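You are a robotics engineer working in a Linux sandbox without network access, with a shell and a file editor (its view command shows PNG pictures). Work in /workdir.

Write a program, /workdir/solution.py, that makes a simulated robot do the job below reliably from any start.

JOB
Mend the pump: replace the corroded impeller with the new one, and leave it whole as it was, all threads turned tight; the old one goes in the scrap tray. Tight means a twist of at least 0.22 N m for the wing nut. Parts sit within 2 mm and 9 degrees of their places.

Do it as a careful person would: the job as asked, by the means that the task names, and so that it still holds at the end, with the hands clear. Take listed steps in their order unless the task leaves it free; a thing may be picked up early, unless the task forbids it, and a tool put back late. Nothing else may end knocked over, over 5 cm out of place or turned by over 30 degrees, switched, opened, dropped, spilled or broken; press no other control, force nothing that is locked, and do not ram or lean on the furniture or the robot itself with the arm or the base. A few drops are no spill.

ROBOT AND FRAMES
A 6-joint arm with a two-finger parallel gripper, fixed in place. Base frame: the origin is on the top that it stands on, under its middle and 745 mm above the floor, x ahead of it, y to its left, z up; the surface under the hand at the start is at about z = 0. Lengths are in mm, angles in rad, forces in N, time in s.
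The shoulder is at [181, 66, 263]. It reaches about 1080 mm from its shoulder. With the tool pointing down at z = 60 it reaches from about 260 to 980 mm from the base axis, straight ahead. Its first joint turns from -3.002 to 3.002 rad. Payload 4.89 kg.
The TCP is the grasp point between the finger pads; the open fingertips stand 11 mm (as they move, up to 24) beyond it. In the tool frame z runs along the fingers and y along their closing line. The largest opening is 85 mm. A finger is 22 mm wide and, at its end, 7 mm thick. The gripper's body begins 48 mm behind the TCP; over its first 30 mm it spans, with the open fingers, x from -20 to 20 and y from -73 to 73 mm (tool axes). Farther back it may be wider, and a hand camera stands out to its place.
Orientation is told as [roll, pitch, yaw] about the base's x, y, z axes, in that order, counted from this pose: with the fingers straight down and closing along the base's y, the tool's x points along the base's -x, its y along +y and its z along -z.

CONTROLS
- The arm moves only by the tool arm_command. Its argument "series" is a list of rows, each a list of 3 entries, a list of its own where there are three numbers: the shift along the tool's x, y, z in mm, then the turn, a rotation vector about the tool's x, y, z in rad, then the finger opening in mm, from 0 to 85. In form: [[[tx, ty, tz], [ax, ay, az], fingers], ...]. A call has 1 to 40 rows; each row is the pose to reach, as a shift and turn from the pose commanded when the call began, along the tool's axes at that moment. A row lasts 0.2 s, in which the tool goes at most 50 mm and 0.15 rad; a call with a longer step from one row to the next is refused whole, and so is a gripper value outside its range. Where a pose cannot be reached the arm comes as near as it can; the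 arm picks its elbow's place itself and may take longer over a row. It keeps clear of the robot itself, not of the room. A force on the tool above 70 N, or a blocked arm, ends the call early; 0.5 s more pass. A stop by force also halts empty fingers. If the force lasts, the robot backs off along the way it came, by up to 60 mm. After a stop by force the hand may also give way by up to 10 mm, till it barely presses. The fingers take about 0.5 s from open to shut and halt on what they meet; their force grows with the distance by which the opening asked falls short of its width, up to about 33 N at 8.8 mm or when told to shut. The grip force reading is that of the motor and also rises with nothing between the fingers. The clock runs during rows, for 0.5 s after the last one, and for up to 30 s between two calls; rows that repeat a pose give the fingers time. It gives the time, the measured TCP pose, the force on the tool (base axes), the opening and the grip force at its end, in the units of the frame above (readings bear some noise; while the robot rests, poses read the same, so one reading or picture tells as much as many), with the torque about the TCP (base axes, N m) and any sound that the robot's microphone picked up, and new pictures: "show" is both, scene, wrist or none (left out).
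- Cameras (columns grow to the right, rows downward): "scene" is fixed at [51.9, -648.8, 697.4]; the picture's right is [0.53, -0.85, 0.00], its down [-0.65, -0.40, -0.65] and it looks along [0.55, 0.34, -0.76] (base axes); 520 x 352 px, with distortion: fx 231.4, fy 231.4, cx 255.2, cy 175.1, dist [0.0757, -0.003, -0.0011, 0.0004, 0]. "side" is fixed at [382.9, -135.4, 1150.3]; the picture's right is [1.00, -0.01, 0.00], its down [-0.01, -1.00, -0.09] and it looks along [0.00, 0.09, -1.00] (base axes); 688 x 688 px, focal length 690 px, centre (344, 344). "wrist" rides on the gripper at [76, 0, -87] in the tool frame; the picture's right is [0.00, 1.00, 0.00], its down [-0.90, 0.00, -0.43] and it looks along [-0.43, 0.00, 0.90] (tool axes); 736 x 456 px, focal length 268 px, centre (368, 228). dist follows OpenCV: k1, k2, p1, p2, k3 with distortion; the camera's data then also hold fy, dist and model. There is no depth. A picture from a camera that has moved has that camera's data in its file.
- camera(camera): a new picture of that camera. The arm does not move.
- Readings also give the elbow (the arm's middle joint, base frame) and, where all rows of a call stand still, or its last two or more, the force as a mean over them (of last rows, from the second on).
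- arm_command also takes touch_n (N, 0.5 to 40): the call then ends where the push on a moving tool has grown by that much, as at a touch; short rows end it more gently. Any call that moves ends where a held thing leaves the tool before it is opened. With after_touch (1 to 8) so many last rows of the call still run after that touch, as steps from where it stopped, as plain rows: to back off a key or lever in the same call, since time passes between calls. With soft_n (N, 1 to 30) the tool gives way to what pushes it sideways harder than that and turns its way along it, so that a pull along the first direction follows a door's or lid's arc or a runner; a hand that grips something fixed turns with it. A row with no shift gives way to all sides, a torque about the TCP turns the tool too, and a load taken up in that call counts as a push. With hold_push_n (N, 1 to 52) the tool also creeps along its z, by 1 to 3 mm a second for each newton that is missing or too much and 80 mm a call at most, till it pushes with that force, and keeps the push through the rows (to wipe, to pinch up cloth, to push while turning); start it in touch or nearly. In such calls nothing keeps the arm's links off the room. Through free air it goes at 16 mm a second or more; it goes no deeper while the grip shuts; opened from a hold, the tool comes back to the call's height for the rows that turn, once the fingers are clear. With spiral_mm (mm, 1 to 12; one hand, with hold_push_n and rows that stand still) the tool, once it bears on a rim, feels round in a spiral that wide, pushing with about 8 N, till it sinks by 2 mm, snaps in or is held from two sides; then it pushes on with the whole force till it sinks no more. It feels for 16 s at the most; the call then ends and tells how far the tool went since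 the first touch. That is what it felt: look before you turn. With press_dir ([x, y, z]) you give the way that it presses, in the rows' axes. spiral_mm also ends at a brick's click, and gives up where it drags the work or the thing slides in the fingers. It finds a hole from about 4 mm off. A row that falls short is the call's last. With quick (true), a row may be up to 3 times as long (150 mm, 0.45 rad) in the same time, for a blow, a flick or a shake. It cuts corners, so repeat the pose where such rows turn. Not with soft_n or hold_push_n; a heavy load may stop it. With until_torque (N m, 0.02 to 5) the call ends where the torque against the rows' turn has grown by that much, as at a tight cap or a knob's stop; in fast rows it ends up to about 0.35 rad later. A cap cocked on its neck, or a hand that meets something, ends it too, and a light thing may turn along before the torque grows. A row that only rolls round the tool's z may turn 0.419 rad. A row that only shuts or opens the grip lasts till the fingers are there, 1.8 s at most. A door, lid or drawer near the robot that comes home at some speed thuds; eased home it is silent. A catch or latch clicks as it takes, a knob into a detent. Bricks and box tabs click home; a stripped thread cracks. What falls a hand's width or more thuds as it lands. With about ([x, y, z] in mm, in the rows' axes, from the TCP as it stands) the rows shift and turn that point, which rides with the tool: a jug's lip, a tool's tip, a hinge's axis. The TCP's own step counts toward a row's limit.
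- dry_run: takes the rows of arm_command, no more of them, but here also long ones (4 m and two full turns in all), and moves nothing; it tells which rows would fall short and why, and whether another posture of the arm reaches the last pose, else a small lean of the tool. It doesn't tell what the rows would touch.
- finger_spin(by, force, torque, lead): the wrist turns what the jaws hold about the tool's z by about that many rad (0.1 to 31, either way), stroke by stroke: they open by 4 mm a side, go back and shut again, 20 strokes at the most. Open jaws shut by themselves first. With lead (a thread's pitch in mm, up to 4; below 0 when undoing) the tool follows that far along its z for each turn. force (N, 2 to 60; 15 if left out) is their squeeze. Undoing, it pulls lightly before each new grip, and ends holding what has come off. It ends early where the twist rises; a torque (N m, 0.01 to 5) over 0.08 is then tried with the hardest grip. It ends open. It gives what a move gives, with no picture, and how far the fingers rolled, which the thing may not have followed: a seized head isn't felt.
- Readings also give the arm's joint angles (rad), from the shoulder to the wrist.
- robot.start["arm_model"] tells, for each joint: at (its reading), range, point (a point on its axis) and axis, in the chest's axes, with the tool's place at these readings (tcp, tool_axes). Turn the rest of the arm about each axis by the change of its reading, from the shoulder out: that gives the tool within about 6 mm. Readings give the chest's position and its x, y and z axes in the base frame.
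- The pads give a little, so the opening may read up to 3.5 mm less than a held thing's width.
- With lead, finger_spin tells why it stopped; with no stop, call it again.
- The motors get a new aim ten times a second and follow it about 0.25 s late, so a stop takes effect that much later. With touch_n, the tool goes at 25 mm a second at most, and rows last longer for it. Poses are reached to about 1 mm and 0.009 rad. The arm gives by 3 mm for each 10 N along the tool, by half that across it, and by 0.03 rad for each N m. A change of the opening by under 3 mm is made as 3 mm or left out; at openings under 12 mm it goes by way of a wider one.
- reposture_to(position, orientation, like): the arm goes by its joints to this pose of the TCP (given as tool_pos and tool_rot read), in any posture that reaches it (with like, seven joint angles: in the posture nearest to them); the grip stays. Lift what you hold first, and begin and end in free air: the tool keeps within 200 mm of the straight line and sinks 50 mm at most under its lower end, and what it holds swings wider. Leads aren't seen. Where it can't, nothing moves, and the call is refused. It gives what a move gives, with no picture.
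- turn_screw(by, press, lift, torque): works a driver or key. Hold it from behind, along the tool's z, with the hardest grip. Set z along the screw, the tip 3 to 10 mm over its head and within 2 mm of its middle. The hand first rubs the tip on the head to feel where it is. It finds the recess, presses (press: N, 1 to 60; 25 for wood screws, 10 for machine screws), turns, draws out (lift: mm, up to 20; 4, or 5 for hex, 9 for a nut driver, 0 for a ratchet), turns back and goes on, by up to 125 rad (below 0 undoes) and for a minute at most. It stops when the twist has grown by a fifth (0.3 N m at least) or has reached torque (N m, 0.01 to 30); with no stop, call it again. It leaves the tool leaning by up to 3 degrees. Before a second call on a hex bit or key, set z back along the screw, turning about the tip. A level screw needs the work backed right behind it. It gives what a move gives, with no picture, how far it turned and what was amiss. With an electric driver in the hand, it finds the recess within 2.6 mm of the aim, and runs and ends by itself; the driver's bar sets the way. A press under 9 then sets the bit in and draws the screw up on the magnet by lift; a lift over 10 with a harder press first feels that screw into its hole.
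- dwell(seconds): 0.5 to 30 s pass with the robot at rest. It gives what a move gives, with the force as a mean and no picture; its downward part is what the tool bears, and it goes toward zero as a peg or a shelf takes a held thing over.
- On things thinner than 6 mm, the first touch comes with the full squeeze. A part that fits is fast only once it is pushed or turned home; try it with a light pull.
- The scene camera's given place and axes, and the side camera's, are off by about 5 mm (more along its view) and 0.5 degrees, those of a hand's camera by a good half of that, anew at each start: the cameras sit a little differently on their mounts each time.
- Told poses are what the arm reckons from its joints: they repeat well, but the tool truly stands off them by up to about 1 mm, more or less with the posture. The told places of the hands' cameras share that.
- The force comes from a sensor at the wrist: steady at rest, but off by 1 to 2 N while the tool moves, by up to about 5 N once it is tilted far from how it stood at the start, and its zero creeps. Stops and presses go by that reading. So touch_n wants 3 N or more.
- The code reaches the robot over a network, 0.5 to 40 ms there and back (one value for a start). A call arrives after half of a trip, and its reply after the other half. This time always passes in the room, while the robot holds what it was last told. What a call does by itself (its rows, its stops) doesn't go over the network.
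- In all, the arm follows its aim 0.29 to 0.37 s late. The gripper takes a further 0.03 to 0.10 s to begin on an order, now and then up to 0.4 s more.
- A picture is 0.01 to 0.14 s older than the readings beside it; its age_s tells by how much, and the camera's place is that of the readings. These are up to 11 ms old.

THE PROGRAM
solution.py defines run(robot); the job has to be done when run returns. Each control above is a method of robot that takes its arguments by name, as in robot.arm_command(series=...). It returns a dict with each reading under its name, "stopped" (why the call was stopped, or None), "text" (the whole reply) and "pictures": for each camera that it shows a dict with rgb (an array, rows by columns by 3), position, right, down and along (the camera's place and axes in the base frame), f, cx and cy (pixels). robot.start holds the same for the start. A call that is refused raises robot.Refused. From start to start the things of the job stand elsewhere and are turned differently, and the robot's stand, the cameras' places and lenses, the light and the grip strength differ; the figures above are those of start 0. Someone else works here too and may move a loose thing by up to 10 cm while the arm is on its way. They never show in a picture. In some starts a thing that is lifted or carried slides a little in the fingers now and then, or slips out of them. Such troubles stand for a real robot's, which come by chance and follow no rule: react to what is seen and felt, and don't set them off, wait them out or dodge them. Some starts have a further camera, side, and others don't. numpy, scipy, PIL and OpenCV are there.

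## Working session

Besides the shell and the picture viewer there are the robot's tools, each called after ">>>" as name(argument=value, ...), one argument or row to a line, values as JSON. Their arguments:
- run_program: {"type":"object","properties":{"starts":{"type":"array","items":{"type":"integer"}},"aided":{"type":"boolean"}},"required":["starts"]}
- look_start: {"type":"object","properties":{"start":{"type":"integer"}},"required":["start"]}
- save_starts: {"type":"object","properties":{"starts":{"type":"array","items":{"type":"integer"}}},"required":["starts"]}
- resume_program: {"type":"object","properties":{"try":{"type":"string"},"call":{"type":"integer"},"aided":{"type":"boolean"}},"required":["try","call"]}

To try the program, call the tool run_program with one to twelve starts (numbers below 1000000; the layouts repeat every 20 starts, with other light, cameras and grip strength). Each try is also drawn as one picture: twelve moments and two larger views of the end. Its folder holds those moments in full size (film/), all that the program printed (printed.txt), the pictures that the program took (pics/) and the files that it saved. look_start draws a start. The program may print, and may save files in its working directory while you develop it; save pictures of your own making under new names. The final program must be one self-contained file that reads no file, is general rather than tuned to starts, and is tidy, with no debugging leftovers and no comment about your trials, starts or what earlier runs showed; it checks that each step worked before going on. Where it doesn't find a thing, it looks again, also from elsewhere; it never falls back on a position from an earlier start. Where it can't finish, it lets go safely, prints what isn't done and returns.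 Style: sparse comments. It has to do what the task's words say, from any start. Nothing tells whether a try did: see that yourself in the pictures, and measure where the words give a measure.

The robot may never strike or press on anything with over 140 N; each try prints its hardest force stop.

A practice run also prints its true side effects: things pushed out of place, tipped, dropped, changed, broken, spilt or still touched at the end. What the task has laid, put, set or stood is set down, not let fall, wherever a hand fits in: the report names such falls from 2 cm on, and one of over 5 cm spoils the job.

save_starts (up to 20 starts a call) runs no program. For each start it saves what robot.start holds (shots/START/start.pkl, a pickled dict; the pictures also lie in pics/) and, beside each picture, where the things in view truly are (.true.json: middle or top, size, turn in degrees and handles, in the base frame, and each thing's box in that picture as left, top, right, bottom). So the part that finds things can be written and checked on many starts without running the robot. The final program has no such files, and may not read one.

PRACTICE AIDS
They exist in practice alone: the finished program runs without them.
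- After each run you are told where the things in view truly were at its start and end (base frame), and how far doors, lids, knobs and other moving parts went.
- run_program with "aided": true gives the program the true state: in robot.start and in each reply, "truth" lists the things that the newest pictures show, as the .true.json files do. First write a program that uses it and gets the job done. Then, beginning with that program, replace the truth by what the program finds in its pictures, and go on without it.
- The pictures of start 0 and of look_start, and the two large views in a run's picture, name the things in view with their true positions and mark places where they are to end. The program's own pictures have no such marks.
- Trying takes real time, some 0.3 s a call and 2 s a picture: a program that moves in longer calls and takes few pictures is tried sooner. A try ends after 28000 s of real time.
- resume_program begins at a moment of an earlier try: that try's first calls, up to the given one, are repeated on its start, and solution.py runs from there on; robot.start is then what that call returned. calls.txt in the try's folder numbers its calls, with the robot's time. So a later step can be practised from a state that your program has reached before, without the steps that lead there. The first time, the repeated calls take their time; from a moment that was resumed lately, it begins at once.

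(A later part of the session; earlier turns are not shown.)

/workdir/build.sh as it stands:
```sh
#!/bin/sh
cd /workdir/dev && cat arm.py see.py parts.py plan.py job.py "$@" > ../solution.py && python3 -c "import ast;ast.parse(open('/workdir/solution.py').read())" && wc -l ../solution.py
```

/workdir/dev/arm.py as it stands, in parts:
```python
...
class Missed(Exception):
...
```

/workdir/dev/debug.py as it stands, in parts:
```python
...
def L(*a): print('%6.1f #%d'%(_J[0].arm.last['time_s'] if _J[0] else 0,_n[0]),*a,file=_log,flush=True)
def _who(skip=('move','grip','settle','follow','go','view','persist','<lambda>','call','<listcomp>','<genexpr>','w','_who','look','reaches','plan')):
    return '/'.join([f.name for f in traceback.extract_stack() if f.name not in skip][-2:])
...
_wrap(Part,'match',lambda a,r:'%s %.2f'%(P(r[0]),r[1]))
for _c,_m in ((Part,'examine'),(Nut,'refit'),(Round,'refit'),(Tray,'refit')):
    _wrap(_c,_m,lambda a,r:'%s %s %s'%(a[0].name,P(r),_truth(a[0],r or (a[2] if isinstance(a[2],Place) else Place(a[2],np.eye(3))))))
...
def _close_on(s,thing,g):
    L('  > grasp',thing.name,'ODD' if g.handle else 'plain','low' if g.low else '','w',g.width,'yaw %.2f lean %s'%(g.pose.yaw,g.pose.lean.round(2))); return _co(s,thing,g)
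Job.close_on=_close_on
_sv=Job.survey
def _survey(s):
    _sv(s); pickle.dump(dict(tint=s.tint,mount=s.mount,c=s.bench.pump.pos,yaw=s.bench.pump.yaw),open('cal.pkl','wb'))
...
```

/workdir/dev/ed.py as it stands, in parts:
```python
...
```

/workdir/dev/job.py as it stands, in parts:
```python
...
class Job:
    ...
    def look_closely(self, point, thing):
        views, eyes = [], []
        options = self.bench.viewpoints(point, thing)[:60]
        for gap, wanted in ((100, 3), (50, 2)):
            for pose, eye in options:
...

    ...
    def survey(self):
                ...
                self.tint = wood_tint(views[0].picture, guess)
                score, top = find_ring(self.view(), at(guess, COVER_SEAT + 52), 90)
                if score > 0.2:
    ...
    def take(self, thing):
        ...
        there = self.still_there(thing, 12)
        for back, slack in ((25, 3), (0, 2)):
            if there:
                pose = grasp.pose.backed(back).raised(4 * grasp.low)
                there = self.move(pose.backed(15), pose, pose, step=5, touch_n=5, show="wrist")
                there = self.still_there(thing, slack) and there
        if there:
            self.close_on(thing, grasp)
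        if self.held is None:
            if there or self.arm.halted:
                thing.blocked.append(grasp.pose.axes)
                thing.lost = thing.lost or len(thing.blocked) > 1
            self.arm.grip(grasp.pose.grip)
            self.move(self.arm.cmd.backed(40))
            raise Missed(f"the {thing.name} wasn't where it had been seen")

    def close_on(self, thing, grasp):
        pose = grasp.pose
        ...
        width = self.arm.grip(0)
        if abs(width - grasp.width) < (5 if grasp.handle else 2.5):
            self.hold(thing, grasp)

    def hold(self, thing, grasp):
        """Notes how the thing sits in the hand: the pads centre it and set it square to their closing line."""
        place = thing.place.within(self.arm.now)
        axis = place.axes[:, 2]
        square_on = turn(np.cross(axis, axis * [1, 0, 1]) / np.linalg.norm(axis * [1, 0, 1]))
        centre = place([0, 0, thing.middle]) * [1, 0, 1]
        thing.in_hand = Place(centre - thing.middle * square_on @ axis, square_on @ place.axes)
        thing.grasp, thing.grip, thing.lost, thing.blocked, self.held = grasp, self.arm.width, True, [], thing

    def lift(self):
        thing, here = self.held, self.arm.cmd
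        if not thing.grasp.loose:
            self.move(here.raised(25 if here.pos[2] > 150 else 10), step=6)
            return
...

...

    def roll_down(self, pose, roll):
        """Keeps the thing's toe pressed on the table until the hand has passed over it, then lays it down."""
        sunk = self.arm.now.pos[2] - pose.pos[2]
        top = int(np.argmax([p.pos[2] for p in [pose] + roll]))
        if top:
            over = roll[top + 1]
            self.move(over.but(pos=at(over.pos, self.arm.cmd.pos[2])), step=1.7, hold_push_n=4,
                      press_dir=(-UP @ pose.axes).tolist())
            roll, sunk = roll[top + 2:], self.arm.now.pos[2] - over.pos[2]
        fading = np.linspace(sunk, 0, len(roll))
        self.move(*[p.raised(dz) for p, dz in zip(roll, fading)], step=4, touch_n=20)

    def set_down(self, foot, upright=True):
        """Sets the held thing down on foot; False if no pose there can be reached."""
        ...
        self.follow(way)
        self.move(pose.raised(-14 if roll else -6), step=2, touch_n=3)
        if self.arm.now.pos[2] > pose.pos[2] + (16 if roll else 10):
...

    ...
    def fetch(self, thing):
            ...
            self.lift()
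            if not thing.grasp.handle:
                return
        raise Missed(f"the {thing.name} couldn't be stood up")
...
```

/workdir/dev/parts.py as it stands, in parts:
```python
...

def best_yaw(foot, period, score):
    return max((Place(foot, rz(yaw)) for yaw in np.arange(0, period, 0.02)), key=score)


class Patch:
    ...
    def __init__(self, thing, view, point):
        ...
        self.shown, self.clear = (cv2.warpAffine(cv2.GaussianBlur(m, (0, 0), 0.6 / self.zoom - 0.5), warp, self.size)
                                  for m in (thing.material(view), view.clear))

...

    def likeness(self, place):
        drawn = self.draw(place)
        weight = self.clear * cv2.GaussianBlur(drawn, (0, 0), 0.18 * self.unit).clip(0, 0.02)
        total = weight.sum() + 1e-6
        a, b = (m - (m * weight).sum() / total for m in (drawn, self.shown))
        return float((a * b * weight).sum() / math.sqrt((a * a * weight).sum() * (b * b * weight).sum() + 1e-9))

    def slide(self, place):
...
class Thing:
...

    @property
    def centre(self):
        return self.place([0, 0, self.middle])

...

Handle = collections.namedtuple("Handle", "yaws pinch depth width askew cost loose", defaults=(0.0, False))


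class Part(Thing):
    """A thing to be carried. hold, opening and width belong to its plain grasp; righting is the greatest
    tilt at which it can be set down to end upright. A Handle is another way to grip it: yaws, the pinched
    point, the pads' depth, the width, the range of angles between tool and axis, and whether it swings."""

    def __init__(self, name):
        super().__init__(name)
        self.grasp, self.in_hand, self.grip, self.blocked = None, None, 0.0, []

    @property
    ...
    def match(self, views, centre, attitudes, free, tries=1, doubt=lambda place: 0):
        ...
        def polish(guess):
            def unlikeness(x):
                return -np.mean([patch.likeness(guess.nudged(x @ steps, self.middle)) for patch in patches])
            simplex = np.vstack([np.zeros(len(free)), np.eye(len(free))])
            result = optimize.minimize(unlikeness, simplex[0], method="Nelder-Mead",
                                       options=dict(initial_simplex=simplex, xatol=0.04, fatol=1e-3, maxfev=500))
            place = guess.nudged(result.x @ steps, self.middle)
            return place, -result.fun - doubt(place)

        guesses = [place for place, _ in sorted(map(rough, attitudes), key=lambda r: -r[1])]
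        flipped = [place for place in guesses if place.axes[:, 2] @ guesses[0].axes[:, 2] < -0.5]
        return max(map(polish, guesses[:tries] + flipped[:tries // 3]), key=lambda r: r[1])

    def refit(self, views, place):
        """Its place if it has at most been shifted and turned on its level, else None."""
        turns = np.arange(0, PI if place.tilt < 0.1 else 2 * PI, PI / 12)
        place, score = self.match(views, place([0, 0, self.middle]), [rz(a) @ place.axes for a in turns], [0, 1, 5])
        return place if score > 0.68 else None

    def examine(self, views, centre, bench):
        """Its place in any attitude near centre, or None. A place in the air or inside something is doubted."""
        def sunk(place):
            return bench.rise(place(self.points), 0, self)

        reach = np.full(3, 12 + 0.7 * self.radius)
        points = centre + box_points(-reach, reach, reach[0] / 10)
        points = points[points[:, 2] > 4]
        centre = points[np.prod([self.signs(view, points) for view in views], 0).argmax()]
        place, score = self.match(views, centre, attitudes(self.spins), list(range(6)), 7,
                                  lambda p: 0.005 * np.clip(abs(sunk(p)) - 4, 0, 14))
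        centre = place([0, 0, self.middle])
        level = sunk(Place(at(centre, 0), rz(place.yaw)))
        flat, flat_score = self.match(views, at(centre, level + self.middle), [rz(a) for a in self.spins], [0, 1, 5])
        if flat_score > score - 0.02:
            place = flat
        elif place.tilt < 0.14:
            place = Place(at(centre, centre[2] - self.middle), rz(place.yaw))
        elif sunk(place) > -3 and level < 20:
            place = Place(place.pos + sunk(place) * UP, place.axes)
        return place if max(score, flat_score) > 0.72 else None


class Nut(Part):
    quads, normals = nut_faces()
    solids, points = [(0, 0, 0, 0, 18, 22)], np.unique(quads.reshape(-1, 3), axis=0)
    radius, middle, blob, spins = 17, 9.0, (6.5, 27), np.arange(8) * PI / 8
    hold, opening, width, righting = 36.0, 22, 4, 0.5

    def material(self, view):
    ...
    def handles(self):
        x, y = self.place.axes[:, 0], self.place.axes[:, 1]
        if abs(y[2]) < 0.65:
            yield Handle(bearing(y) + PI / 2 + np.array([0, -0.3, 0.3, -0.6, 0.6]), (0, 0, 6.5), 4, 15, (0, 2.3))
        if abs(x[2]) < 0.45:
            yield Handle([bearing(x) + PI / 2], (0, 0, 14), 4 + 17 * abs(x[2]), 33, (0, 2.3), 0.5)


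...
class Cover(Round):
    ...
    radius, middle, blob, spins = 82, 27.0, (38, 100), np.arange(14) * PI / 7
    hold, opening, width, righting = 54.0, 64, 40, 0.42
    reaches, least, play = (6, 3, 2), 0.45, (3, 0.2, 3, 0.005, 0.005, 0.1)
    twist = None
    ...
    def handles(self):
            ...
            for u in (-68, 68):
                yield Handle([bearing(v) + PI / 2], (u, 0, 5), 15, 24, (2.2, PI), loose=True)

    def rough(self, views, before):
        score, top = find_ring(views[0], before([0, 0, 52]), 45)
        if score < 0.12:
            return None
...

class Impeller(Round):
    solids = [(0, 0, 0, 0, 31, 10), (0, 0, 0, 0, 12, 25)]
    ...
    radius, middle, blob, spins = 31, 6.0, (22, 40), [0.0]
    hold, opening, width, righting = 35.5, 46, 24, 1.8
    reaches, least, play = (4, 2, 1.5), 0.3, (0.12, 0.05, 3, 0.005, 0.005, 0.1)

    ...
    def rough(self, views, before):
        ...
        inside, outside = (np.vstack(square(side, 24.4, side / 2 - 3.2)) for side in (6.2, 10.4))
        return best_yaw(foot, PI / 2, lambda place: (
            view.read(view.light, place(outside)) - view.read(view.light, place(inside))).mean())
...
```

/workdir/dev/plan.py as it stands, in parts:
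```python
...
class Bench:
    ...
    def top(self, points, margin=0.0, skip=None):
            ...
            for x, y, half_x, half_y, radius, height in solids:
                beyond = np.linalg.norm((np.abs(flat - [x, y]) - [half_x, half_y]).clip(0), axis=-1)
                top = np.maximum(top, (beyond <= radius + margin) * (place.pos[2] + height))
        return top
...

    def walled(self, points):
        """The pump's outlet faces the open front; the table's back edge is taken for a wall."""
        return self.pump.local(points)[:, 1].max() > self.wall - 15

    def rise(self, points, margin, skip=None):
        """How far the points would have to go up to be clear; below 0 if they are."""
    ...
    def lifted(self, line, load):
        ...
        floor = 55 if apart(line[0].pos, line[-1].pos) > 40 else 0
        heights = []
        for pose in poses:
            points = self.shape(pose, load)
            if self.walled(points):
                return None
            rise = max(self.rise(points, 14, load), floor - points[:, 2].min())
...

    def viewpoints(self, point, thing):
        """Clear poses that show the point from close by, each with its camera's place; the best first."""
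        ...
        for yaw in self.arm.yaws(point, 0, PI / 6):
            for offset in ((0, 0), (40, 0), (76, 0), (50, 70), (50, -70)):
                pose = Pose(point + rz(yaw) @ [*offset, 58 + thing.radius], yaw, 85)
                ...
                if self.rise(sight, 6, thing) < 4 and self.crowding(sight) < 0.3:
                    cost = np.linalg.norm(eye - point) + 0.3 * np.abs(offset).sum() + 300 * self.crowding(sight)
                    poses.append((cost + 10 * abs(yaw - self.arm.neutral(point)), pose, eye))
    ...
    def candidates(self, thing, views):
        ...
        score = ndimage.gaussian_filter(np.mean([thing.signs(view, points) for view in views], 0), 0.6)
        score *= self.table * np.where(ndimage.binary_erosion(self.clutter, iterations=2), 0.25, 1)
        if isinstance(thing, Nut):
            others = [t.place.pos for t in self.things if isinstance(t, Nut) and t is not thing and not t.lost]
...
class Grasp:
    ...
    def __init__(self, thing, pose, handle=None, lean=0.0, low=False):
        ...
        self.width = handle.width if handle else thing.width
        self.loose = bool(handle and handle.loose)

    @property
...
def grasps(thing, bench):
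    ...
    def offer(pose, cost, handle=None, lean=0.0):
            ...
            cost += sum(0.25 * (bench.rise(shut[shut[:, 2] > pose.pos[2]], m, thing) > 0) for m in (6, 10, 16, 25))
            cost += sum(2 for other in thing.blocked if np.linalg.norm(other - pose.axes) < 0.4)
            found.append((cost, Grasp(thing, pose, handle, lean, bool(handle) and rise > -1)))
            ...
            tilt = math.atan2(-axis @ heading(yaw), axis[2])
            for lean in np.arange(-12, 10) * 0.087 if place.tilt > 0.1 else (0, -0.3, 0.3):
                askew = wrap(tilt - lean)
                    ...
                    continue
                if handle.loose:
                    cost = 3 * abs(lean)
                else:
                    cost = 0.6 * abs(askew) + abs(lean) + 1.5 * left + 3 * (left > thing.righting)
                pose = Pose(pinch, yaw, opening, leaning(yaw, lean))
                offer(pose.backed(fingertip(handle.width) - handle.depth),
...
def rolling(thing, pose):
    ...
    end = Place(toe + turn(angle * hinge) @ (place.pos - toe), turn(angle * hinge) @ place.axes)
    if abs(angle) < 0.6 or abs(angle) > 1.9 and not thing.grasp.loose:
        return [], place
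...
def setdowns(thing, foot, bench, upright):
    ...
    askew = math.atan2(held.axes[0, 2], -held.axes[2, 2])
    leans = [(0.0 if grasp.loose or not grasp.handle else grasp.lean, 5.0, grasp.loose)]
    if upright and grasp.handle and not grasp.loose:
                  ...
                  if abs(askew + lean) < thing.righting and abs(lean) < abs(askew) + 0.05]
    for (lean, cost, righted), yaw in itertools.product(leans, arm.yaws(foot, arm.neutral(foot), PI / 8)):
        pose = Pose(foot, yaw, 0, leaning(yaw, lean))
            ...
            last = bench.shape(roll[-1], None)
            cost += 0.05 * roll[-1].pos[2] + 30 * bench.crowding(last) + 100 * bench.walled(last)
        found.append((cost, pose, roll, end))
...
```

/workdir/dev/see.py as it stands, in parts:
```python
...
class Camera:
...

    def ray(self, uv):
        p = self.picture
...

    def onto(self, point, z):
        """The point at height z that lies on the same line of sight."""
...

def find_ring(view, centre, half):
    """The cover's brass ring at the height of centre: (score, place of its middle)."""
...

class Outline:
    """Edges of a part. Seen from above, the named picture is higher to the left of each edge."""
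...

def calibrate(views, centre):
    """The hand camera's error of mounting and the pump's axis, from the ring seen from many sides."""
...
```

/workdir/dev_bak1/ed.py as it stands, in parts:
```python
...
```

```bash
cd /workdir/dev
grep -n "\.ray(\|\.onto(\|find_ring(\|\.walled(\|\.loose" *.py | grep -v "^\(t\|e\|collect\|base\|vis\)" 
python3 - <<'E'
from ed import ed
ed('see.py',
("    def ray(self, uv):","    def onto("),
'''    def rays(self, uv):
        p = self.picture
        flat = (uv + 0.5 - [p["cx"], p["cy"]]) / p["f"]
        return np.concatenate([flat, np.ones_like(flat[..., :1])], -1) @ self.camera()[1]

''',
("def find_ring(","class Outline"),
'''def find_ring(views, centre, half):
    """The cover's brass ring at the height of centre: (score, place of its middle)."""
    points, scores = lattice(centre, half, 1.0), []
    for view in views:
        warm = view.read(np.maximum(view.warmth, 0) / (view.light + 20), points).clip(0, 0.4) / 0.4
        rim = spread(view.read(view.blue, points), disc(20, 1, 17))
        core = spread(view.read(view.brass + view.tan, points), disc(9, 1))
        scores.append(spread(warm, disc(15, 1, 12)) * rim * (1 - core))
    return (peaks(np.mean(scores, 0), points, 0, 50, 1) or [(0, centre)])[0]


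''',
'''def calibrate(views, centre):''','''RING = Outline(("warmth", arc(14.8, 0, 48)))


def calibrate(views, centre):''',
'''    ring = Outline(("warmth", arc(14.8, 0, 48)))
    x, share = fit_outline(views, ring,''','''    x, share = fit_outline(views, RING,''',
)
ed('parts.py',
'''def best_yaw(foot, period, score):
    return max((Place(foot, rz(yaw)) for yaw in np.arange(0, period, 0.02)), key=score)
''','''def best_spin(place, period, score):
    return max((Place(place.pos, place.axes @ rz(spin)) for spin in np.arange(0, period, 0.02)), key=score)
''',
"for m in (thing.material(view), view.clear))","for m in (thing.material(view) * view.clear, view.clear))",
'''Handle = collections.namedtuple("Handle", "yaws pinch depth width askew cost loose", defaults=(0.0, False))
''','''# A way to grip a part that isn't the plain one. askew bounds the angle between the tool and its axis. A "firm"
# grip can turn it, in a "loose" one it swings, and a "rough" one only serves to carry it to a freer place.
Handle = collections.namedtuple("Handle", "yaws pinch depth width askew kind cost", defaults=("firm", 0.0))
''',
('''    """A thing to be carried.''','''    @property
    def body(self):
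        if self.place.tilt'''),
'''    """A thing to be carried. hold, opening and width belong to its plain grasp; righting is the greatest
    tilt at which it can be set down to end upright."""

    def __init__(self, name):
        super().__init__(name)
        self.grasp, self.in_hand, self.grip, self.failed = None, None, 0.0, []

''',
("    def refit(self, views, place):\n        \"\"\"Its place if","class Nut("),
'''    def refit(self, views, place):
        """Its place if it has at most been shifted and turned on its level, else None."""
        turns = PI / 12 * (np.arange(12) if place.tilt < 0.1 else np.arange(-2, 3))
        place, score = self.match(views, place([0, 0, self.middle]), [rz(a) @ place.axes for a in turns], [0, 1, 5])
        return place if score > 0.68 else None

    def marks(self, views, place):
        """From 0 to 1, how well its inner features bear out the place."""
        return 0.0

    def examine(self, views, centre, bench):
        """Its place in any attitude near centre, or None."""
        def doubt(place):
            points = place(self.points)
            unsupported = max(bench.rise(points, -4, self), -bench.rise(points, 4, self))
            missed = sum(grasp.start.axes[:, 2] @ place.axes[:, 2] > 0.8 for grasp in self.failed)
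            return 0.005 * np.clip(unsupported - 4, 0, 12) + 0.02 * missed - 0.1 * self.marks(views, place)

        for view in views:
            view.clear = view.clear * bench.unhidden(view, centre[2] - self.middle + 6, self)
        reach = np.full(3, 12 + 0.7 * self.radius)
        points = centre + box_points(-reach, reach, reach[0] / 10)
        points = points[points[:, 2] > 4]
        centre = points[np.prod([self.signs(view, points) for view in views], 0).argmax()]
        free, score = self.match(views, centre, attitudes(self.spins), list(range(6)), 7, doubt)
        flat, flat_score = self.match(views, free([0, 0, self.middle]), [rz(a) for a in self.spins], [0, 1, 2, 5])
        if max(score, flat_score) < 0.72:
            return None
        place = flat if free.tilt < 0.14 or flat_score - doubt(flat) > score - doubt(free) - 0.02 else free
        sunk = bench.rise(place(self.points), -2, self)
        return Place(place.pos + sunk * (abs(sunk) < 4) * UP, place.axes)


''',
'''            place = guess.nudged(result.x @ steps, self.middle)
            return place, -result.fun - doubt(place)
''','''            return guess.nudged(result.x @ steps, self.middle), -result.fun
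''',
"flipped[:tries // 3]), key=lambda r: r[1])","flipped[:tries // 3]), key=lambda r: r[1] - doubt(r[0]))",
'''        x, y = self.place.axes[:, 0], self.place.axes[:, 1]
''','''        x, y, z = self.place.axes.T
''',
'''4 + 17 * abs(x[2]), 33, (0, 2.3), 0.5)
''','''4 + 17 * abs(x[2]), 33, (0, 2.3), cost=0.5)
        if abs(z[2]) < 0.7:
            yield Handle(bearing(z) + PI / 2 + np.array([0, -0.35, 0.35]), (0, 0, 10), 8, 22, (0, PI), "rough", 4)
''',
"(2.2, PI), loose=True)",'(2.2, PI), "loose")',
("    def rough(self, views, before):\n        score, top = find_ring","class Impeller("),
'''    def spun(self, views, place):
        """The place turned about its axis till the lugs and the outlet lie where they are seen."""
        lugs = np.vstack([circle(7, 10, 8, (u, 0)) for u in (-68, -55, 55, 68)])
        beside = np.array([(u, v, 10) for u in (-68, -60, 60, 68) for v in (-19, 19)])
        outlet = np.array([(u, v, 27) for u in (-6, 0, 6) for v in (-73, -78)])
        return best_spin(place, 2 * PI, lambda p: 0.15 * p.axes[:, 0] @ place.axes[:, 0] + sum(
            2 * view.read(view.blue, p(lugs)).mean() - view.read(view.blue, p(beside)).mean()
            + view.read(view.brass, p(outlet)).mean() for view in views))

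    def rough(self, views, before):
        score, top = find_ring(views[:1], before([0, 0, 52]), 45)
        return self.spun(views, Place(top - 52 * UP, before.axes)) if score > 0.12 else None

    def examine(self, views, centre, bench):
        """While its ring faces up, that tells more than its outline."""
        score, top = max((find_ring(views, centre + dz * UP, 70) for dz in range(-30, 61, 5)), key=lambda r: r[0])
        ring, share = fit_place(views, RING, Place(top, np.eye(3)), (5, 5, 5, 0.3, 0.3, 1e-4), (6, 4, 3, 2))
        if score > 0.12 and share > 0.5:
            guess = self.spun(views, Place(ring([0, 0, -52]), ring.axes))
            place, share = fit_place(views, self.edges, guess, (5, 5, 5, 0.1, 0.1, 0.1), (8, 6, 3, 2))
            if share > 0.6:
                return place if place.tilt > 0.1 else Place(place([0, 0, 52]) - 52 * UP, rz(place.yaw))
        return super().examine(views, centre, bench)


''',
'''    def rough(self, views, before):
        view = views[0]
''','''    def marks(self, views, place):
        """The bore shows dark on whichever face is up."""
        z = 25 * (place.axes[2, 2] > 0)
        bore, face = (np.array([view.read(view.light, place(circle(r, z, 12))) for view in views]) for r in (2.5, 8.5))
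        return float(ramp(1 - bore.mean(1) / (face.min(1) + 1), 0, 0.4).mean())

    def rough(self, views, before):
        view = views[0]
''',
"return best_yaw(foot, PI / 2,","return best_spin(Place(foot, np.eye(3)), PI / 2,",
)
ed('plan.py',
'''                beyond = np.linalg.norm((np.abs(flat - [x, y]) - [half_x, half_y]).clip(0), axis=-1)
''','''                out = np.abs(flat - [x, y]) - [half_x, half_y]
                beyond = np.linalg.norm(out.clip(0), axis=-1) + np.minimum(out.max(-1), 0)
''',
('    def walled(','    def rise('),
'''    def walled(self, points):
        """How far the points get into the wall. It is taken to stand at the table's edge behind the pump."""
        return max(0.0, self.pump.local(points)[:, 1].max() - self.wall + 15)

''',
"        heights = []\n","        heights, wall = [], self.walled(self.shape(line[0], load))\n",
"            if self.walled(points):\n","            if self.walled(points) > wall:\n",
"100 * bench.walled(last)","100 * bool(bench.walled(last))",
'''    def viewpoints(self, point, thing):''',
'''    def unhidden(self, view, z, skip):
        """For each pixel, whether it sees down to the height z past all that is known."""
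        rows, columns = view.clear.shape
        rays = view.rays(np.stack(np.meshgrid(np.arange(1.5, columns, 4), np.arange(1.5, rows, 4)), -1))
        slopes, eye, tops = rays / np.minimum(rays[..., 2:], -0.05), view.origin, self.top(self.points, 0, skip)
        free = np.ones(rays.shape[:2], bool)
        for height in np.arange(z, min(eye[2], 210), 4):
            free &= self.lookup(tops, eye + slopes * (height - eye[2])) < height
        return cv2.resize(free.astype(np.float32), (columns, rows))

    def viewpoints(self, point, thing):''',
"        score *= self.table * np.where(ndimage.binary_erosion(self.clutter, iterations=2), 0.25, 1)\n",
"        score *= self.table * np.where(ndimage.binary_erosion(self.bare, iterations=3), 1, 0.3)\n",
"        self.loose = bool(handle and handle.loose)\n",'        self.kind = handle.kind if handle else "plain"\n',
"sum(2 for other in thing.blocked if np.linalg.norm(other - pose.axes) < 0.4)","sum(2 for other in thing.failed if np.linalg.norm(other.first.axes - pose.axes) < 0.4)",
"if place.tilt > 0.1 else (0, -0.3, 0.3):","if place.tilt > 0.1 else (0, -0.3, 0.3, -0.58, 0.58):",
'''                if handle.loose:
                    cost = 3 * abs(lean)
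                else:
                    cost = 0.6 * abs(askew) + abs(lean) + 1.5 * left + 3 * (left > thing.righting)
''','''                if handle.kind == "firm":
                    cost = 0.6 * abs(askew) + abs(lean) + 1.5 * left + 3 * (left > thing.righting)
                else:
                    cost = 3 * abs(lean) + 4
''',
"abs(angle) > 1.9 and not thing.grasp.loose:",'abs(angle) > thing.righting and thing.grasp.kind != "loose":',
('''    leans = [(0.0 if grasp.loose''','''    for (lean, cost, righted)'''),
'''    loose = grasp.kind == "loose"
    leans = [(0.0 if loose else grasp.lean, 9.0, loose)]
    if upright and grasp.kind == "firm":
        for lean in np.arange(-15, 10) * 0.087:
            left = abs(askew + lean)
            if (left < thing.righting or left < abs(askew + grasp.lean) - 0.6) and abs(lean) < abs(askew) + 0.05:
                leans.append((lean, abs(lean) + 2 * left + 2 * (left > thing.righting), True))
''',
)
ed('job.py',
"find_ring(self.view(), at(guess","find_ring([self.view()], at(guess",
"self.bench.viewpoints(point, thing)[:60]","self.bench.viewpoints(point, thing)[:50]",
("        for back, slack in ((25, 3), (0, 2)):","    def close_on("),
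'''        for back, slack in ((25, 3), (0, 2)):
            if there:
                pose = grasp.pose.backed(back).raised(4 * grasp.low)
                there = self.move(pose.backed(15), pose, pose, step=5, touch_n=5, show="wrist")
                there = (grasp.kind != "plain" or self.still_there(thing, slack)) and there
        if there:
            self.close_on(thing, grasp)
        if self.held is None:
            if there or self.arm.halted:
                thing.failed.append(grasp)
                thing.lost = thing.lost or grasp.kind != "plain" or len(thing.failed) > 1
            self.arm.grip(grasp.pose.grip)
            self.move(self.arm.cmd.backed(40))
            raise Missed(f"the {thing.name} wasn't where it had been seen")

''',
"< (5 if grasp.handle else 2.5):",'< {"plain": 2.5, "rough": 13}.get(grasp.kind, 5):',
("        place = thing.place.within(self.arm.now)\n","    def lift("),
'''        place = thing.place.within(self.arm.now)
        if grasp.kind != "rough":
            axis = place.axes[:, 2]
            square_on = turn(np.cross(axis, axis * [1, 0, 1]) / np.linalg.norm(axis * [1, 0, 1]))
            centre = place([0, 0, thing.middle]) * [1, 0, 1]
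            place = Place(centre - thing.middle * square_on @ axis, square_on @ place.axes)
        thing.in_hand, thing.grasp, thing.grip = place, grasp, self.arm.width
        thing.lost, thing.failed, self.held = True, [], thing

''',
"        if not thing.grasp.loose:\n",'        if thing.grasp.kind != "loose":\n',
("    def roll_down(","    def set_down("),
'''    def roll_down(self, pose, roll):
        """Swings the held thing down about its toe. While the hand passes over the toe, it has to press it hard."""
        if self.held.grasp.kind == "loose":
            steep = [p for p in roll if p.pos[2] > 0.7 * pose.pos[2]]
            sunk = self.arm.now.pos[2] - pose.pos[2]
            self.move(*[p.raised(sunk) for p in steep], step=6, hold_push_n=12)
            pose, roll = steep[-1], roll[len(steep):]
        fading = np.linspace(self.arm.now.pos[2] - pose.pos[2], 0, len(roll))
        self.move(*[p.raised(dz) for p, dz in zip(roll, fading)], step=4, touch_n=20)

''',
"self.move(pose.raised(-14 if roll else -6), step=2, touch_n=3)","self.move(pose.raised(-16), step=2, touch_n=3)",
'            if not thing.grasp.handle:\n','            if thing.grasp.kind == "plain":\n',
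)
ed('debug.py',
"for _c,_m in ((Part,'examine'),","for _c,_m in ((Part,'examine'),(Cover,'examine'),",
"'ODD' if g.handle else 'plain'","g.kind.upper()",
"'_who','look',","'_who','_follow','_persist','_close_on','look',",
"_sv=Job.survey\n","""_lc=Job.look_closely; _ex=[0]
def _look_closely(s,point,thing):
    vs=_lc(s,point,thing)
    if len(vs)>1:
        b=s.bench; _ex[0]+=1
        pickle.dump(dict(name=thing.name,point=point,tags=['d%03d'%i for i in range(_k[0]-len(vs),_k[0])],t=s.arm.last['time_s'],
            things=[(t.name,None if t.lost else (t.place.pos,t.place.axes)) for t in s.things]),open('ex%03d.pkl'%_ex[0],'wb'))
    return vs
Job.look_closely=_look_closely
_sv=Job.survey
""",
)
E
cd .. && ./build.sh && python3 -c "
import pyflakes" 2>&1; python3 -c "exec(open('solution.py').read())"
```

```text
job.py:121:                score, top = find_ring(self.view(), at(guess, COVER_SEAT + 52), 90)
job.py:246:        if not thing.grasp.loose:
parts.py:127:            points = [centre + s if 2 in free else v.onto(centre + s, centre[2]) for v, s in zip(views, shifts)]
parts.py:253:        score, top = find_ring(views[0], before([0, 0, 52]), 45)
plan.py:80:            if self.walled(points):
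plan.py:156:        self.loose = bool(handle and handle.loose)
plan.py:174:        if rise <= (handle.depth + 3 if handle else 0) and not bench.walled(shut):
plan.py:195:                if handle.loose:
plan.py:213:    if abs(angle) < 0.6 or abs(angle) > 1.9 and not thing.grasp.loose:
plan.py:224:    leans = [(0.0 if grasp.loose or not grasp.handle else grasp.lean, 5.0, grasp.loose)]
plan.py:225:    if upright and grasp.handle and not grasp.loose:
plan.py:238:        if short > 5 or bench.walled(hand):
plan.py:245:            cost += 0.05 * roll[-1].pos[2] + 30 * bench.crowding(last) + 100 * bench.walled(last)
see.py:188:def find_ring(view, centre, half):
1689 ../solution.py
Traceback (most recent call last):
  File "<string>", line 2, in <module>
    import pyflakes
ModuleNotFoundError: No module named 'pyflakes'
```

```bash
cd /workdir/dev && cat > t9.py <<'E'
# offline examine on logged cases: python3 t9.py name-filter glob...
exec(open('/workdir/dev/off.py').read())
import re,multiprocessing as mp
TN={'cover':'pump cover','scrap tray':'scrap tray inside'}
def mk(name):
    return Nut(name) if 'nut' in name else Cover(name) if name=='cover' else Tray(name) if 'tray' in name else Impeller(name,'green' if 'corr' in name else 'brass')
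def cases(R):
    pics=[];cands=[];known={}
    for l in open(R+'/log.txt'):
        m=re.search(r' (d\d\d\d_\w+)',l)
        if m: pics.append(R+'/'+m.group(1)+'.png')
        m=re.search(r'> candidates (.*?) (\[.*\]) ',l)
        if m: cands=eval(m.group(2)); pics=[]
        m=re.search(r'> (refit|examine) (.*?) \[(.*?)\] y(\S+) t(\d+)',l)
        if m and 'examine' not in l: known[m.group(2)]=(eval('['+m.group(3)+']'),float(m.group(4)),float(m.group(5)))
        m=re.search(r'> examine (.*?) (None|\[)',l)
        if m and pics and cands:
            fs=pics[-3:]; pics=[]
            yield R,l.split()[0],m.group(1),fs,cands,dict(known)
def one(c):
    R,t,name,fs,cands,known=c; cal=loadcal(R); vs=[mkview(f,cal) for f in fs]
    eye=np.mean([v.picture['tool_pos'] for v in vs],0); point=np.array(min(cands,key=lambda p:apart(p,eye)),float)
    th=mk(name); others=[]
    T={}
    for v in vs:
        for o in json.loads(v.picture['truth']): T[(o['name'],tuple(np.round(np.array(o.get('centre',o.get('top')))/5)))]=o
    nm=TN.get(name,'wing nut' if 'nut' in name else name)
    mine=[o for o in T.values() if o['name']==nm]
    o=min(mine,key=lambda o:apart(o['centre'],point)) if mine else None
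    real=o is not None and apart(o['centre'],point)<45
    for q in T.values():
        n={'pump cover':'cover','scrap tray inside':'scrap tray'}.get(q['name'],q['name'])
        if (q is o and real) or n not in('cover','scrap tray','wing nut','new impeller','corroded impeller') or q['name']=='scrap tray': continue
        x=mk(n); p=tplace(q); p.pos[2]=0 if 'tray' in n else p.pos[2]; x.seen(p); others.append(x)
    b=Bench(Place(cal['c'],rz(cal['yaw'])),others+[th],None)
    global LOG; LOG=[]
    t0=time.time(); r=th.examine(vs,point,b); dt=time.time()-t0
    s='%s %s %s n%d '%(R[-11:],t,name[:8],len(vs))
    if real:
        q=np.array(o['centre'],float); h={'wing nut':11,'pump cover':26}.get(nm,12.5)
        got=None if r is None else r([0,-15 if name=='cover' else 0,h])
        err=99 if r is None else np.linalg.norm(got-q); te=99 if r is None else abs(math.degrees(r.tilt)-o['tilt'])
        s+='%s true %s t%s err %.1f tilt %s'%('ok ' if err<3.5 and te<9 else 'BAD',q,o['tilt'],err,None if r is None else round(math.degrees(r.tilt)))
    else: s+='%s false cand'%('ok ' if r is None else 'BAD')
    return s+' | '+' '.join(LOG)+' %.0fs'%dt
LOG=[]
_m=Part.match
def m2(s,vs,*a,**k):
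    r=_m(s,vs,*a,**k); LOG.append('m%.2f/t%.0f/k%.2f'%(r[1],math.degrees(r[0].tilt),s.marks(vs,r[0]))); return r
Part.match=m2
_fp=fit_place
def fit_place(*a):
    r=_fp(*a); LOG.append('s%.2f'%r[1]); return r
if __name__=='__main__':
    cs=[c for g in sys.argv[2:] for R in sorted(glob.glob('/workdir/runs/'+g)) for c in cases(R) if sys.argv[1] in c[2]]
    seen=collections.Counter(); keep=[]
    for c in cs:
        k=(c[0],c[2],tuple(np.round(np.array(pic(c[3][0])['tool_pos'][:2])/150))); seen[k]+=1; seen[c[0],c[2]]+=1
        if seen[k]<=2 and seen[c[0],c[2]]<=7: keep.append(c)
    with mp.Pool(2) as p:
        for s in p.imap(one,keep): print(s,flush=True)
E
export OMP_NUM_THREADS=1 OPENBLAS_NUM_THREADS=1; python3 t9.py cover '02[45]_*' ; python3 t9.py impeller '02[45]_*'
```

```text
/024_start5 483.5 cover n3 ok  true [ 695. -149.   26.] t0 err 1.1 tilt 0 | s0.88 s0.86 1s
/025_start0 389.2 cover n3 ok  true [ 492. -385.   26.] t0 err 0.6 tilt 0 | s0.83 s0.83 1s
/025_start0 414.4 cover n2 ok  false cand | s0.24 m0.58/t115/k0.00 m0.38/t0/k0.00 6s
/025_start0 438.6 cover n3 BAD false cand | s0.15 m0.85/t154/k0.00 m0.79/t0/k0.00 11s
/025_start0 464.3 cover n3 ok  false cand | s0.11 m0.34/t63/k0.00 m0.26/t0/k0.00 9s
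/025_start0 488.0 cover n2 ok  false cand | s0.00 m0.00/t109/k0.00 m0.00/t0/k0.00 6s
/025_start0 525.5 cover n3 ok  true [ 492. -385.   26.] t0 err 0.5 tilt 0 | s0.90 s0.91 1s
/025_start0 553.7 cover n3 BAD false cand | s0.12 m0.70/t95/k0.00 m0.83/t0/k0.00 8s
025_start11 503.8 cover n3 ok  true [ 678. -148.   26.] t180 err 0.8 tilt 179 | s0.35 m0.95/t179/k0.00 m0.91/t0/k0.00 8s
025_start14 807.5 cover n3 ok  true [ 450. -425.   26.] t0 err 0.9 tilt 0 | s0.95 s0.94 1s
025_start14 871.3 cover n3 ok  true [ 451. -424.   26.] t0 err 1.2 tilt 0 | s0.92 s0.92 1s
025_start19 328.3 cover n3 ok  true [ 352. -214.  176.] t0 err 0.3 tilt 0 | s0.89 s0.86 1s
025_start19 376.0 cover n3 ok  true [ 352. -214.  176.] t0 err 0.3 tilt 0 | s0.81 s0.84 1s
/025_start3 437.5 cover n3 ok  true [ 356. -460.   26.] t0 err 0.6 tilt 0 | s0.94 s0.92 1s
/025_start3 466.6 cover n3 BAD false cand | s0.16 m0.66/t50/k0.00 m0.73/t0/k0.00 9s
/025_start3 485.8 cover n2 ok  false cand | s0.23 m0.37/t125/k0.00 m0.30/t0/k0.00 9s
/025_start3 507.4 cover n2 ok  false cand | s0.00 m0.00/t92/k0.00 m0.00/t0/k0.00 5s
/025_start3 539.9 cover n2 BAD false cand | s0.19 m0.75/t97/k0.00 m0.58/t0/k0.00 4s
/025_start3 585.5 cover n2 ok  false cand | s0.17 m0.30/t81/k0.00 m0.32/t0/k0.00 6s
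/025_start4 333.3 cover n3 ok  true [ 617. -133.   26.] t0 err 0.8 tilt 0 | s0.91 s0.88 1s
/025_start4 404.7 cover n3 ok  true [ 596. -192.   26.] t0 err 0.7 tilt 0 | s0.95 s0.86 1s
/025_start4 556.5 cover n3 ok  true [ 409. -339.   38.] t9 err 1.3 tilt 9 | s0.97 s0.88 1s
/025_start4 649.9 cover n3 ok  true [ 439. -366.   26.] t180 err 1.0 tilt 179 | s0.33 m0.95/t179/k0.00 m0.84/t0/k0.00 9s
/025_start4 739.4 cover n3 ok  true [ 560. -296.   26.] t180 err 1.6 tilt 179 | s0.28 m0.96/t179/k0.00 m0.93/t0/k0.00 12s
/025_start4 835.3 cover n3 ok  true [ 782. -224.   26.] t180 err 1.3 tilt 180 | s0.28 m0.96/t180/k0.00 m0.92/t0/k0.00 9s
/024_start5 360.6 corroded n3 ok  true [ 432. -345.  165.] t0 err 0.8 tilt 0 | m0.93/t3/k0.68 m0.93/t0/k0.38 4s
/024_start9 384.8 new impe n3 ok  true [ 444. -377.   13.] t0 err 0.7 tilt 0 | m0.95/t1/k1.00 m0.95/t0/k1.00 4s
025_start13 363.8 corroded n2 ok  true [ 398. -619.   17.] t0 err 1.6 tilt 0 | m0.90/t6/k0.50 m0.89/t0/k1.00 2s
025_start13 393.8 corroded n2 ok  true [ 398. -619.   17.] t0 err 1.5 tilt 0 | m0.89/t6/k0.50 m0.89/t0/k1.00 3s
025_start14 627.8 new impe n2 ok  true [ 442. -314.   17.] t137 err 1.9 tilt 137 | m0.99/t137/k1.00 m0.82/t0/k0.50 2s
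025_start14 714.4 new impe n2 ok  true [ 408. -284.   13.] t0 err 0.6 tilt 0 | m0.96/t3/k1.00 m0.96/t0/k1.00 4s
025_start15 362.3 corroded n2 ok  true [ 254. -649.   17.] t0 err 0.9 tilt 0 | m0.91/t8/k0.50 m0.91/t0/k1.00 2s
025_start15 424.8 corroded n2 ok  true [ 268. -690.   17.] t0 err 0.9 tilt 0 | m0.92/t8/k0.47 m0.91/t0/k1.00 2s
025_start15 515.1 new impe n2 ok  true [ 120. -695.   13.] t180 err 0.8 tilt 178 | m0.96/t178/k1.00 m0.96/t0/k0.00 2s
/025_start6 566.2 corroded n2 ok  true [ 540. -358.   17.] t0 err 1.0 tilt 0 | m0.92/t7/k0.50 m0.91/t0/k1.00 2s
/025_start6 621.7 corroded n2 ok  true [ 587. -471.   13.] t180 err 0.4 tilt 179 | m0.99/t179/k1.00 m0.99/t0/k0.46 2s
/025_start7 431.9 corroded n3 ok  true [ 745. -591.   13.] t180 err 0.5 tilt 179 | m0.99/t179/k1.00 m0.99/t0/k0.00 5s
/025_start8 542.6 corroded n2 ok  true [ 589. -425.   19.] t167 err 3.2 tilt 165 | m0.98/t165/k1.00 m0.95/t0/k0.00 3s
/025_start8 606.5 corroded n2 ok  true [ 589. -425.   19.] t167 err 3.2 tilt 165 | m0.98/t165/k1.00 m0.95/t0/k0.00 3s
```

```bash
cd /workdir/dev && python3 - <<'E'
from ed import ed
ed('parts.py',
'''    def likeness(self, place):
        drawn = self.draw(place)
''','''    def likeness(self, place):
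        """How well a drawing of the thing at that place agrees, and the share of it that is in sight."""
        drawn = self.draw(place)
''',
'''        return float((a * b * weight).sum() / math.sqrt((a * a * weight).sum() * (b * b * weight).sum() + 1e-9))
''','''        agreement = (a * b * weight).sum() / math.sqrt((a * a * weight).sum() * (b * b * weight).sum() + 1e-9)
        return agreement, (drawn * self.clear).sum() / (drawn.sum() + 1e-6)
''',
'''                return -np.mean([patch.likeness(guess.nudged(x @ steps, self.middle)) for patch in patches])
''','''                scores, shares = np.transpose([p.likeness(guess.nudged(x @ steps, self.middle)) for p in patches])
                return -(scores @ shares) / max(shares.sum(), 0.5 * len(patches))
''',
"        if max(score, flat_score) < 0.72:","        if max(score, flat_score) < self.sure:",
"    hold, opening, width, righting = 36.0, 22, 4, 0.5\n","    hold, opening, width, righting, sure = 36.0, 22, 4, 0.5, 0.72\n",
"    hold, opening, width, righting = 54.0, 64, 40, 0.42\n","    hold, opening, width, righting, sure = 54.0, 64, 40, 0.42, 0.86\n",
"    hold, opening, width, righting = 35.5, 46, 24, 1.8\n","    hold, opening, width, righting, sure = 35.5, 46, 24, 1.8, 0.8\n",
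"    tilt at which it can be set down to end upright.\"\"\"","    tilt at which it can be set down to end upright; sure is the likeness from which it counts as found.\"\"\"",
)
ed('plan.py',
"((0, 0), (40, 0), (76, 0), (50, 70), (50, -70))","((0, 0), (50, 70), (50, -70), (76, 0))",
"cost = np.linalg.norm(eye - point) + 0.3 * np.abs(offset).sum() + 300 * self.crowding(sight)",
"cost = np.linalg.norm(eye - point) + 70 * (apart(eye, point) < 30) + 300 * self.crowding(sight)",
)
ed('job.py',"((100, 3), (50, 2))","((95, 3), (50, 2))")
E
export OMP_NUM_THREADS=1 OPENBLAS_NUM_THREADS=1; python3 t9.py cover '025_start[03]' ; python3 t9.py nut '02[45]_*' | cut -c1-150
```

```text
/025_start0 389.2 cover n3 ok  true [ 492. -385.   26.] t0 err 0.6 tilt 0 | s0.83 s0.83 1s
/025_start0 414.4 cover n2 ok  false cand | s0.24 m0.34/t81/k0.00 m0.23/t0/k0.00 6s
/025_start0 438.6 cover n3 ok  false cand | s0.15 m0.85/t152/k0.00 m0.79/t0/k0.00 8s
/025_start0 464.3 cover n3 ok  false cand | s0.11 m0.32/t116/k0.00 m0.26/t0/k0.00 9s
/025_start0 488.0 cover n2 ok  false cand | s0.00 m0.00/t109/k0.00 m0.00/t0/k0.00 5s
/025_start0 525.5 cover n3 ok  true [ 492. -385.   26.] t0 err 0.5 tilt 0 | s0.90 s0.91 1s
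/025_start0 553.7 cover n3 ok  false cand | s0.12 m0.70/t90/k0.00 m0.74/t0/k0.00 8s
/025_start3 437.5 cover n3 ok  true [ 356. -460.   26.] t0 err 0.6 tilt 0 | s0.94 s0.92 1s
/025_start3 466.6 cover n3 ok  false cand | s0.16 m0.66/t50/k0.00 m0.73/t0/k0.00 10s
/025_start3 485.8 cover n2 ok  false cand | s0.23 m0.34/t84/k0.00 m0.23/t0/k0.00 7s
/025_start3 507.4 cover n2 ok  false cand | s0.00 m0.00/t92/k0.00 m0.00/t0/k0.00 4s
/025_start3 539.9 cover n2 ok  false cand | s0.19 m0.75/t97/k0.00 m0.58/t0/k0.00 5s
/025_start3 585.5 cover n2 ok  false cand | s0.17 m0.13/t129/k0.00 m0.15/t0/k0.00 5s
024_start10 446.8 second w n3 ok  true [ 503. -161.   11.] t0 err 1.2 tilt 0 | m0.89/t0/k0.00 m0.89/t0/k0.00 5s
024_start17 435.7 second w n2 ok  true [424. -37.  11.] t0 err 0.9 tilt 0 | m0.92/t1/k0.00 m0.92/t0/k0.00 4s
024_start17 481.3 second w n2 BAD true [428.  -9.   6.] t115 err 99.0 tilt None | m0.43/t103/k0.00 m0.24/t0/k0.00 5s
024_start17 497.0 second w n2 ok  false cand | m0.56/t107/k0.00 m0.52/t0/k0.00 3s
024_start17 531.4 second w n2 BAD true [428.  -9.   6.] t115 err 99.0 tilt None | m0.62/t115/k0.00 m0.40/t0/k0.00 4s
024_start17 576.0 second w n2 ok  true [428.  -9.   6.] t115 err 1.4 tilt 113 | m0.82/t113/k0.00 m0.41/t0/k0.00 3s
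024_start17 705.4 second w n2 ok  true [501. -79.   6.] t115 err 0.8 tilt 112 | m0.97/t112/k0.00 m0.47/t0/k0.00 3s
/024_start2 451.3 second w n3 ok  true [ 147. -379.   11.] t0 err 0.3 tilt 0 | m0.90/t1/k0.00 m0.90/t0/k0.00 4s
/025_start0 181.7 first wi n2 ok  true [ 534. -350.   11.] t0 err 0.3 tilt 0 | m0.93/t1/k0.00 m0.93/t0/k0.00 3s
/025_start1 205.3 first wi n2 ok  false cand | m0.32/t118/k0.00 m0.33/t0/k0.00 3s
/025_start1 228.0 first wi n2 ok  false cand | m0.36/t128/k0.00 m0.30/t0/k0.00 4s
/025_start1 263.4 first wi n2 ok  false cand | m0.61/t49/k0.00 m0.54/t0/k0.00 2s
/025_start1 283.0 first wi n2 ok  true [ 680. -246.    6.] t115 err 1.4 tilt 113 | m0.95/t113/k0.00 m0.50/t0/k0.00 3s
/025_start1 314.1 first wi n2 ok  true [ 680. -246.    6.] t115 err 1.2 tilt 114 | m0.96/t114/k0.00 m0.48/t0/k0.00 5s
025_start11 176.9 first wi n2 ok  true [ 500. -380.   11.] t0 err 0.6 tilt 0 | m0.90/t1/k0.00 m0.90/t0/k0.00 3s
025_start11 363.0 second w n2 ok  true [ 636. -164.   11.] t0 err 0.7 tilt 0 | m0.93/t3/k0.00 m0.92/t0/k0.00 5s
025_start11 418.5 second w n2 ok  true [ 636. -164.   11.] t0 err 0.7 tilt 0 | m0.92/t3/k0.00 m0.92/t0/k0.00 3s
025_start14 173.5 first wi n2 ok  true [ 375. -216.  177.] t0 err 0.9 tilt 0 | m0.85/t0/k0.00 m0.85/t0/k0.00 3s
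025_start14 233.8 first wi n2 ok  true [ 524. -160.    7.] t90 err 1.2 tilt 88 | m0.97/t88/k0.00 m0.46/t0/k0.00 3s
025_start14 426.3 second w n2 ok  true [507. -12.  11.] t0 err 0.9 tilt 0 | m0.90/t3/k0.00 m0.90/t0/k0.00 4s
025_start14 484.1 second w n2 ok  true [509. -12.  11.] t0 err 0.8 tilt 0 | m0.91/t0/k0.00 m0.91/t0/k0.00 4s
025_start14 958.0 second w n2 ok  true [347. -58.   7.] t90 err 0.8 tilt 89 | m0.96/t89/k0.00 m0.52/t0/k0.00 4s
025_start14 1047.6 second w n2 ok  true [435. -25.   7.] t90 err 1.1 tilt 89 | m0.97/t89/k0.00 m0.51/t0/k0.00 3s
025_start14 1270.4 first wi n2 ok  true [ 621. -112.   11.] t180 err 0.6 tilt 178 | m0.94/t178/k0.00 m0.70/t0/k0.00 4s
025_start15 670.8 second w n2 ok  true [ 212. -263.    7.] t90 err 0.8 tilt 89 | m0.97/t89/k0.00 m0.49/t0/k0.00 3s
025_start15 901.7 first wi n3 ok  true [ 180. -633.   11.] t0 err 1.0 tilt 0 | m0.91/t0/k0.00 m0.91/t0/k0.00 6s
/025_start3 183.2 first wi n2 ok  true [ 327. -446.   11.] t0 err 0.2 tilt 0 | m0.91/t14/k0.00 m0.91/t0/k0.00 4s
/025_start3 233.1 first wi n2 ok  true [ 327. -446.   11.] t0 err 0.8 tilt 0 | m0.92/t5/k0.00 m0.92/t0/k0.00 4s
/025_start6 298.8 second w n2 ok  true [ 435. -104.   11.] t0 err 0.9 tilt 0 | m0.92/t1/k0.00 m0.92/t0/k0.00 4s
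/025_start6 349.0 second w n2 ok  true [ 433. -107.   11.] t0 err 0.2 tilt 0 | m0.93/t2/k0.00 m0.92/t0/k0.00 4s
/025_start6 763.8 second w n2 ok  true [492. -69.  11.] t0 err 0.8 tilt 0 | m0.91/t3/k0.00 m0.91/t0/k0.00 4s
/025_start6 806.9 second w n2 ok  true [ 524. -115.   11.] t0 err 0.7 tilt 0 | m0.91/t3/k0.00 m0.91/t0/k0.00 3s
/025_start6 988.6 first wi n2 ok  true [ 361. -403.   11.] t0 err 0.2 tilt 0 | m0.90/t2/k0.00 m0.90/t0/k0.00 4s
/025_start7 178.2 first wi n2 ok  true [ 452. -375.   29.] t0 err 2.2 tilt 0 | m0.91/t2/k0.00 m0.90/t0/k0.00 5s
/025_start8 186.7 first wi n2 ok  true [ 411. -245.   11.] t0 err 0.9 tilt 0 | m0.89/t2/k0.00 m0.89/t0/k0.00 4s
/025_start8 372.0 second w n2 ok  true [ 304. -370.   11.] t0 err 1.2 tilt 0 | m0.92/t1/k0.00 m0.92/t0/k0.00 3s
/025_start8 428.8 second w n2 ok  true [ 362. -479.   11.] t0 err 0.8 tilt 0 | m0.90/t1/k0.00 m0.90/t0/k0.00 4s
```

```bash
cd /workdir/dev && python3 - <<'E'
from ed import ed
ed('parts.py',
"        if max(score, flat_score) < self.sure:\n            return None\n","",
'''        sunk = bench.rise(place(self.points), -2, self)
''','''        if max(score, flat_score) + 0.1 * self.marks(views, place) < self.sure:
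            return None
        sunk = bench.rise(place(self.points), -2, self)
''',
"0.42, 0.86","0.42, 0.93","1.8, 0.8\n","1.8, 0.85\n",
'''    def spun(self, views, place):''','''    def marks(self, views, place):
        """The outlet ends in a brass band."""
        band = place(circle(8, 72, 12, (0, 16)) @ turn([-PI / 2, 0, 0]))
        return float(ramp(max(view.read(view.brass, band).mean() for view in views), 0.1, 0.5))

    def spun(self, views, place):''',
)
E
export OMP_NUM_THREADS=1 OPENBLAS_NUM_THREADS=1; python3 t9.py cover '025_start[04]' 025_start11; cd ..; ./build.sh debug.py sab.py
```

```text
/025_start0 389.2 cover n3 ok  true [ 492. -385.   26.] t0 err 0.6 tilt 0 | s0.83 s0.83 1s
/025_start0 414.4 cover n2 ok  false cand | s0.24 m0.34/t81/k0.00 m0.23/t0/k0.00 8s
/025_start0 438.6 cover n3 ok  false cand | s0.15 m0.85/t152/k0.00 m0.79/t0/k0.00 9s
/025_start0 464.3 cover n3 ok  false cand | s0.11 m0.32/t116/k1.00 m0.26/t0/k0.00 11s
/025_start0 488.0 cover n2 ok  false cand | s0.00 m0.00/t109/k0.00 m0.00/t0/k0.00 5s
/025_start0 525.5 cover n3 ok  true [ 492. -385.   26.] t0 err 0.5 tilt 0 | s0.90 s0.91 1s
/025_start0 553.7 cover n3 ok  false cand | s0.12 m0.70/t90/k1.00 m0.74/t0/k1.00 9s
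/025_start4 333.3 cover n3 ok  true [ 617. -133.   26.] t0 err 0.8 tilt 0 | s0.91 s0.88 1s
/025_start4 404.7 cover n3 ok  true [ 596. -192.   26.] t0 err 0.7 tilt 0 | s0.95 s0.86 1s
/025_start4 556.5 cover n3 ok  true [ 409. -339.   38.] t9 err 1.3 tilt 9 | s0.97 s0.88 1s
/025_start4 649.9 cover n3 ok  true [ 439. -366.   26.] t180 err 1.0 tilt 179 | s0.33 m0.95/t179/k1.00 m0.84/t0/k0.00 12s
/025_start4 739.4 cover n3 ok  true [ 560. -296.   26.] t180 err 1.3 tilt 180 | s0.28 m0.96/t180/k1.00 m0.93/t0/k1.00 12s
/025_start4 835.3 cover n3 ok  true [ 782. -224.   26.] t180 err 1.1 tilt 180 | s0.28 m0.96/t180/k1.00 m0.92/t0/k1.00 12s
025_start11 503.8 cover n3 ok  true [ 678. -148.   26.] t180 err 1.0 tilt 179 | s0.35 m0.95/t179/k1.00 m0.91/t0/k1.00 10s
1804 ../solution.py
```

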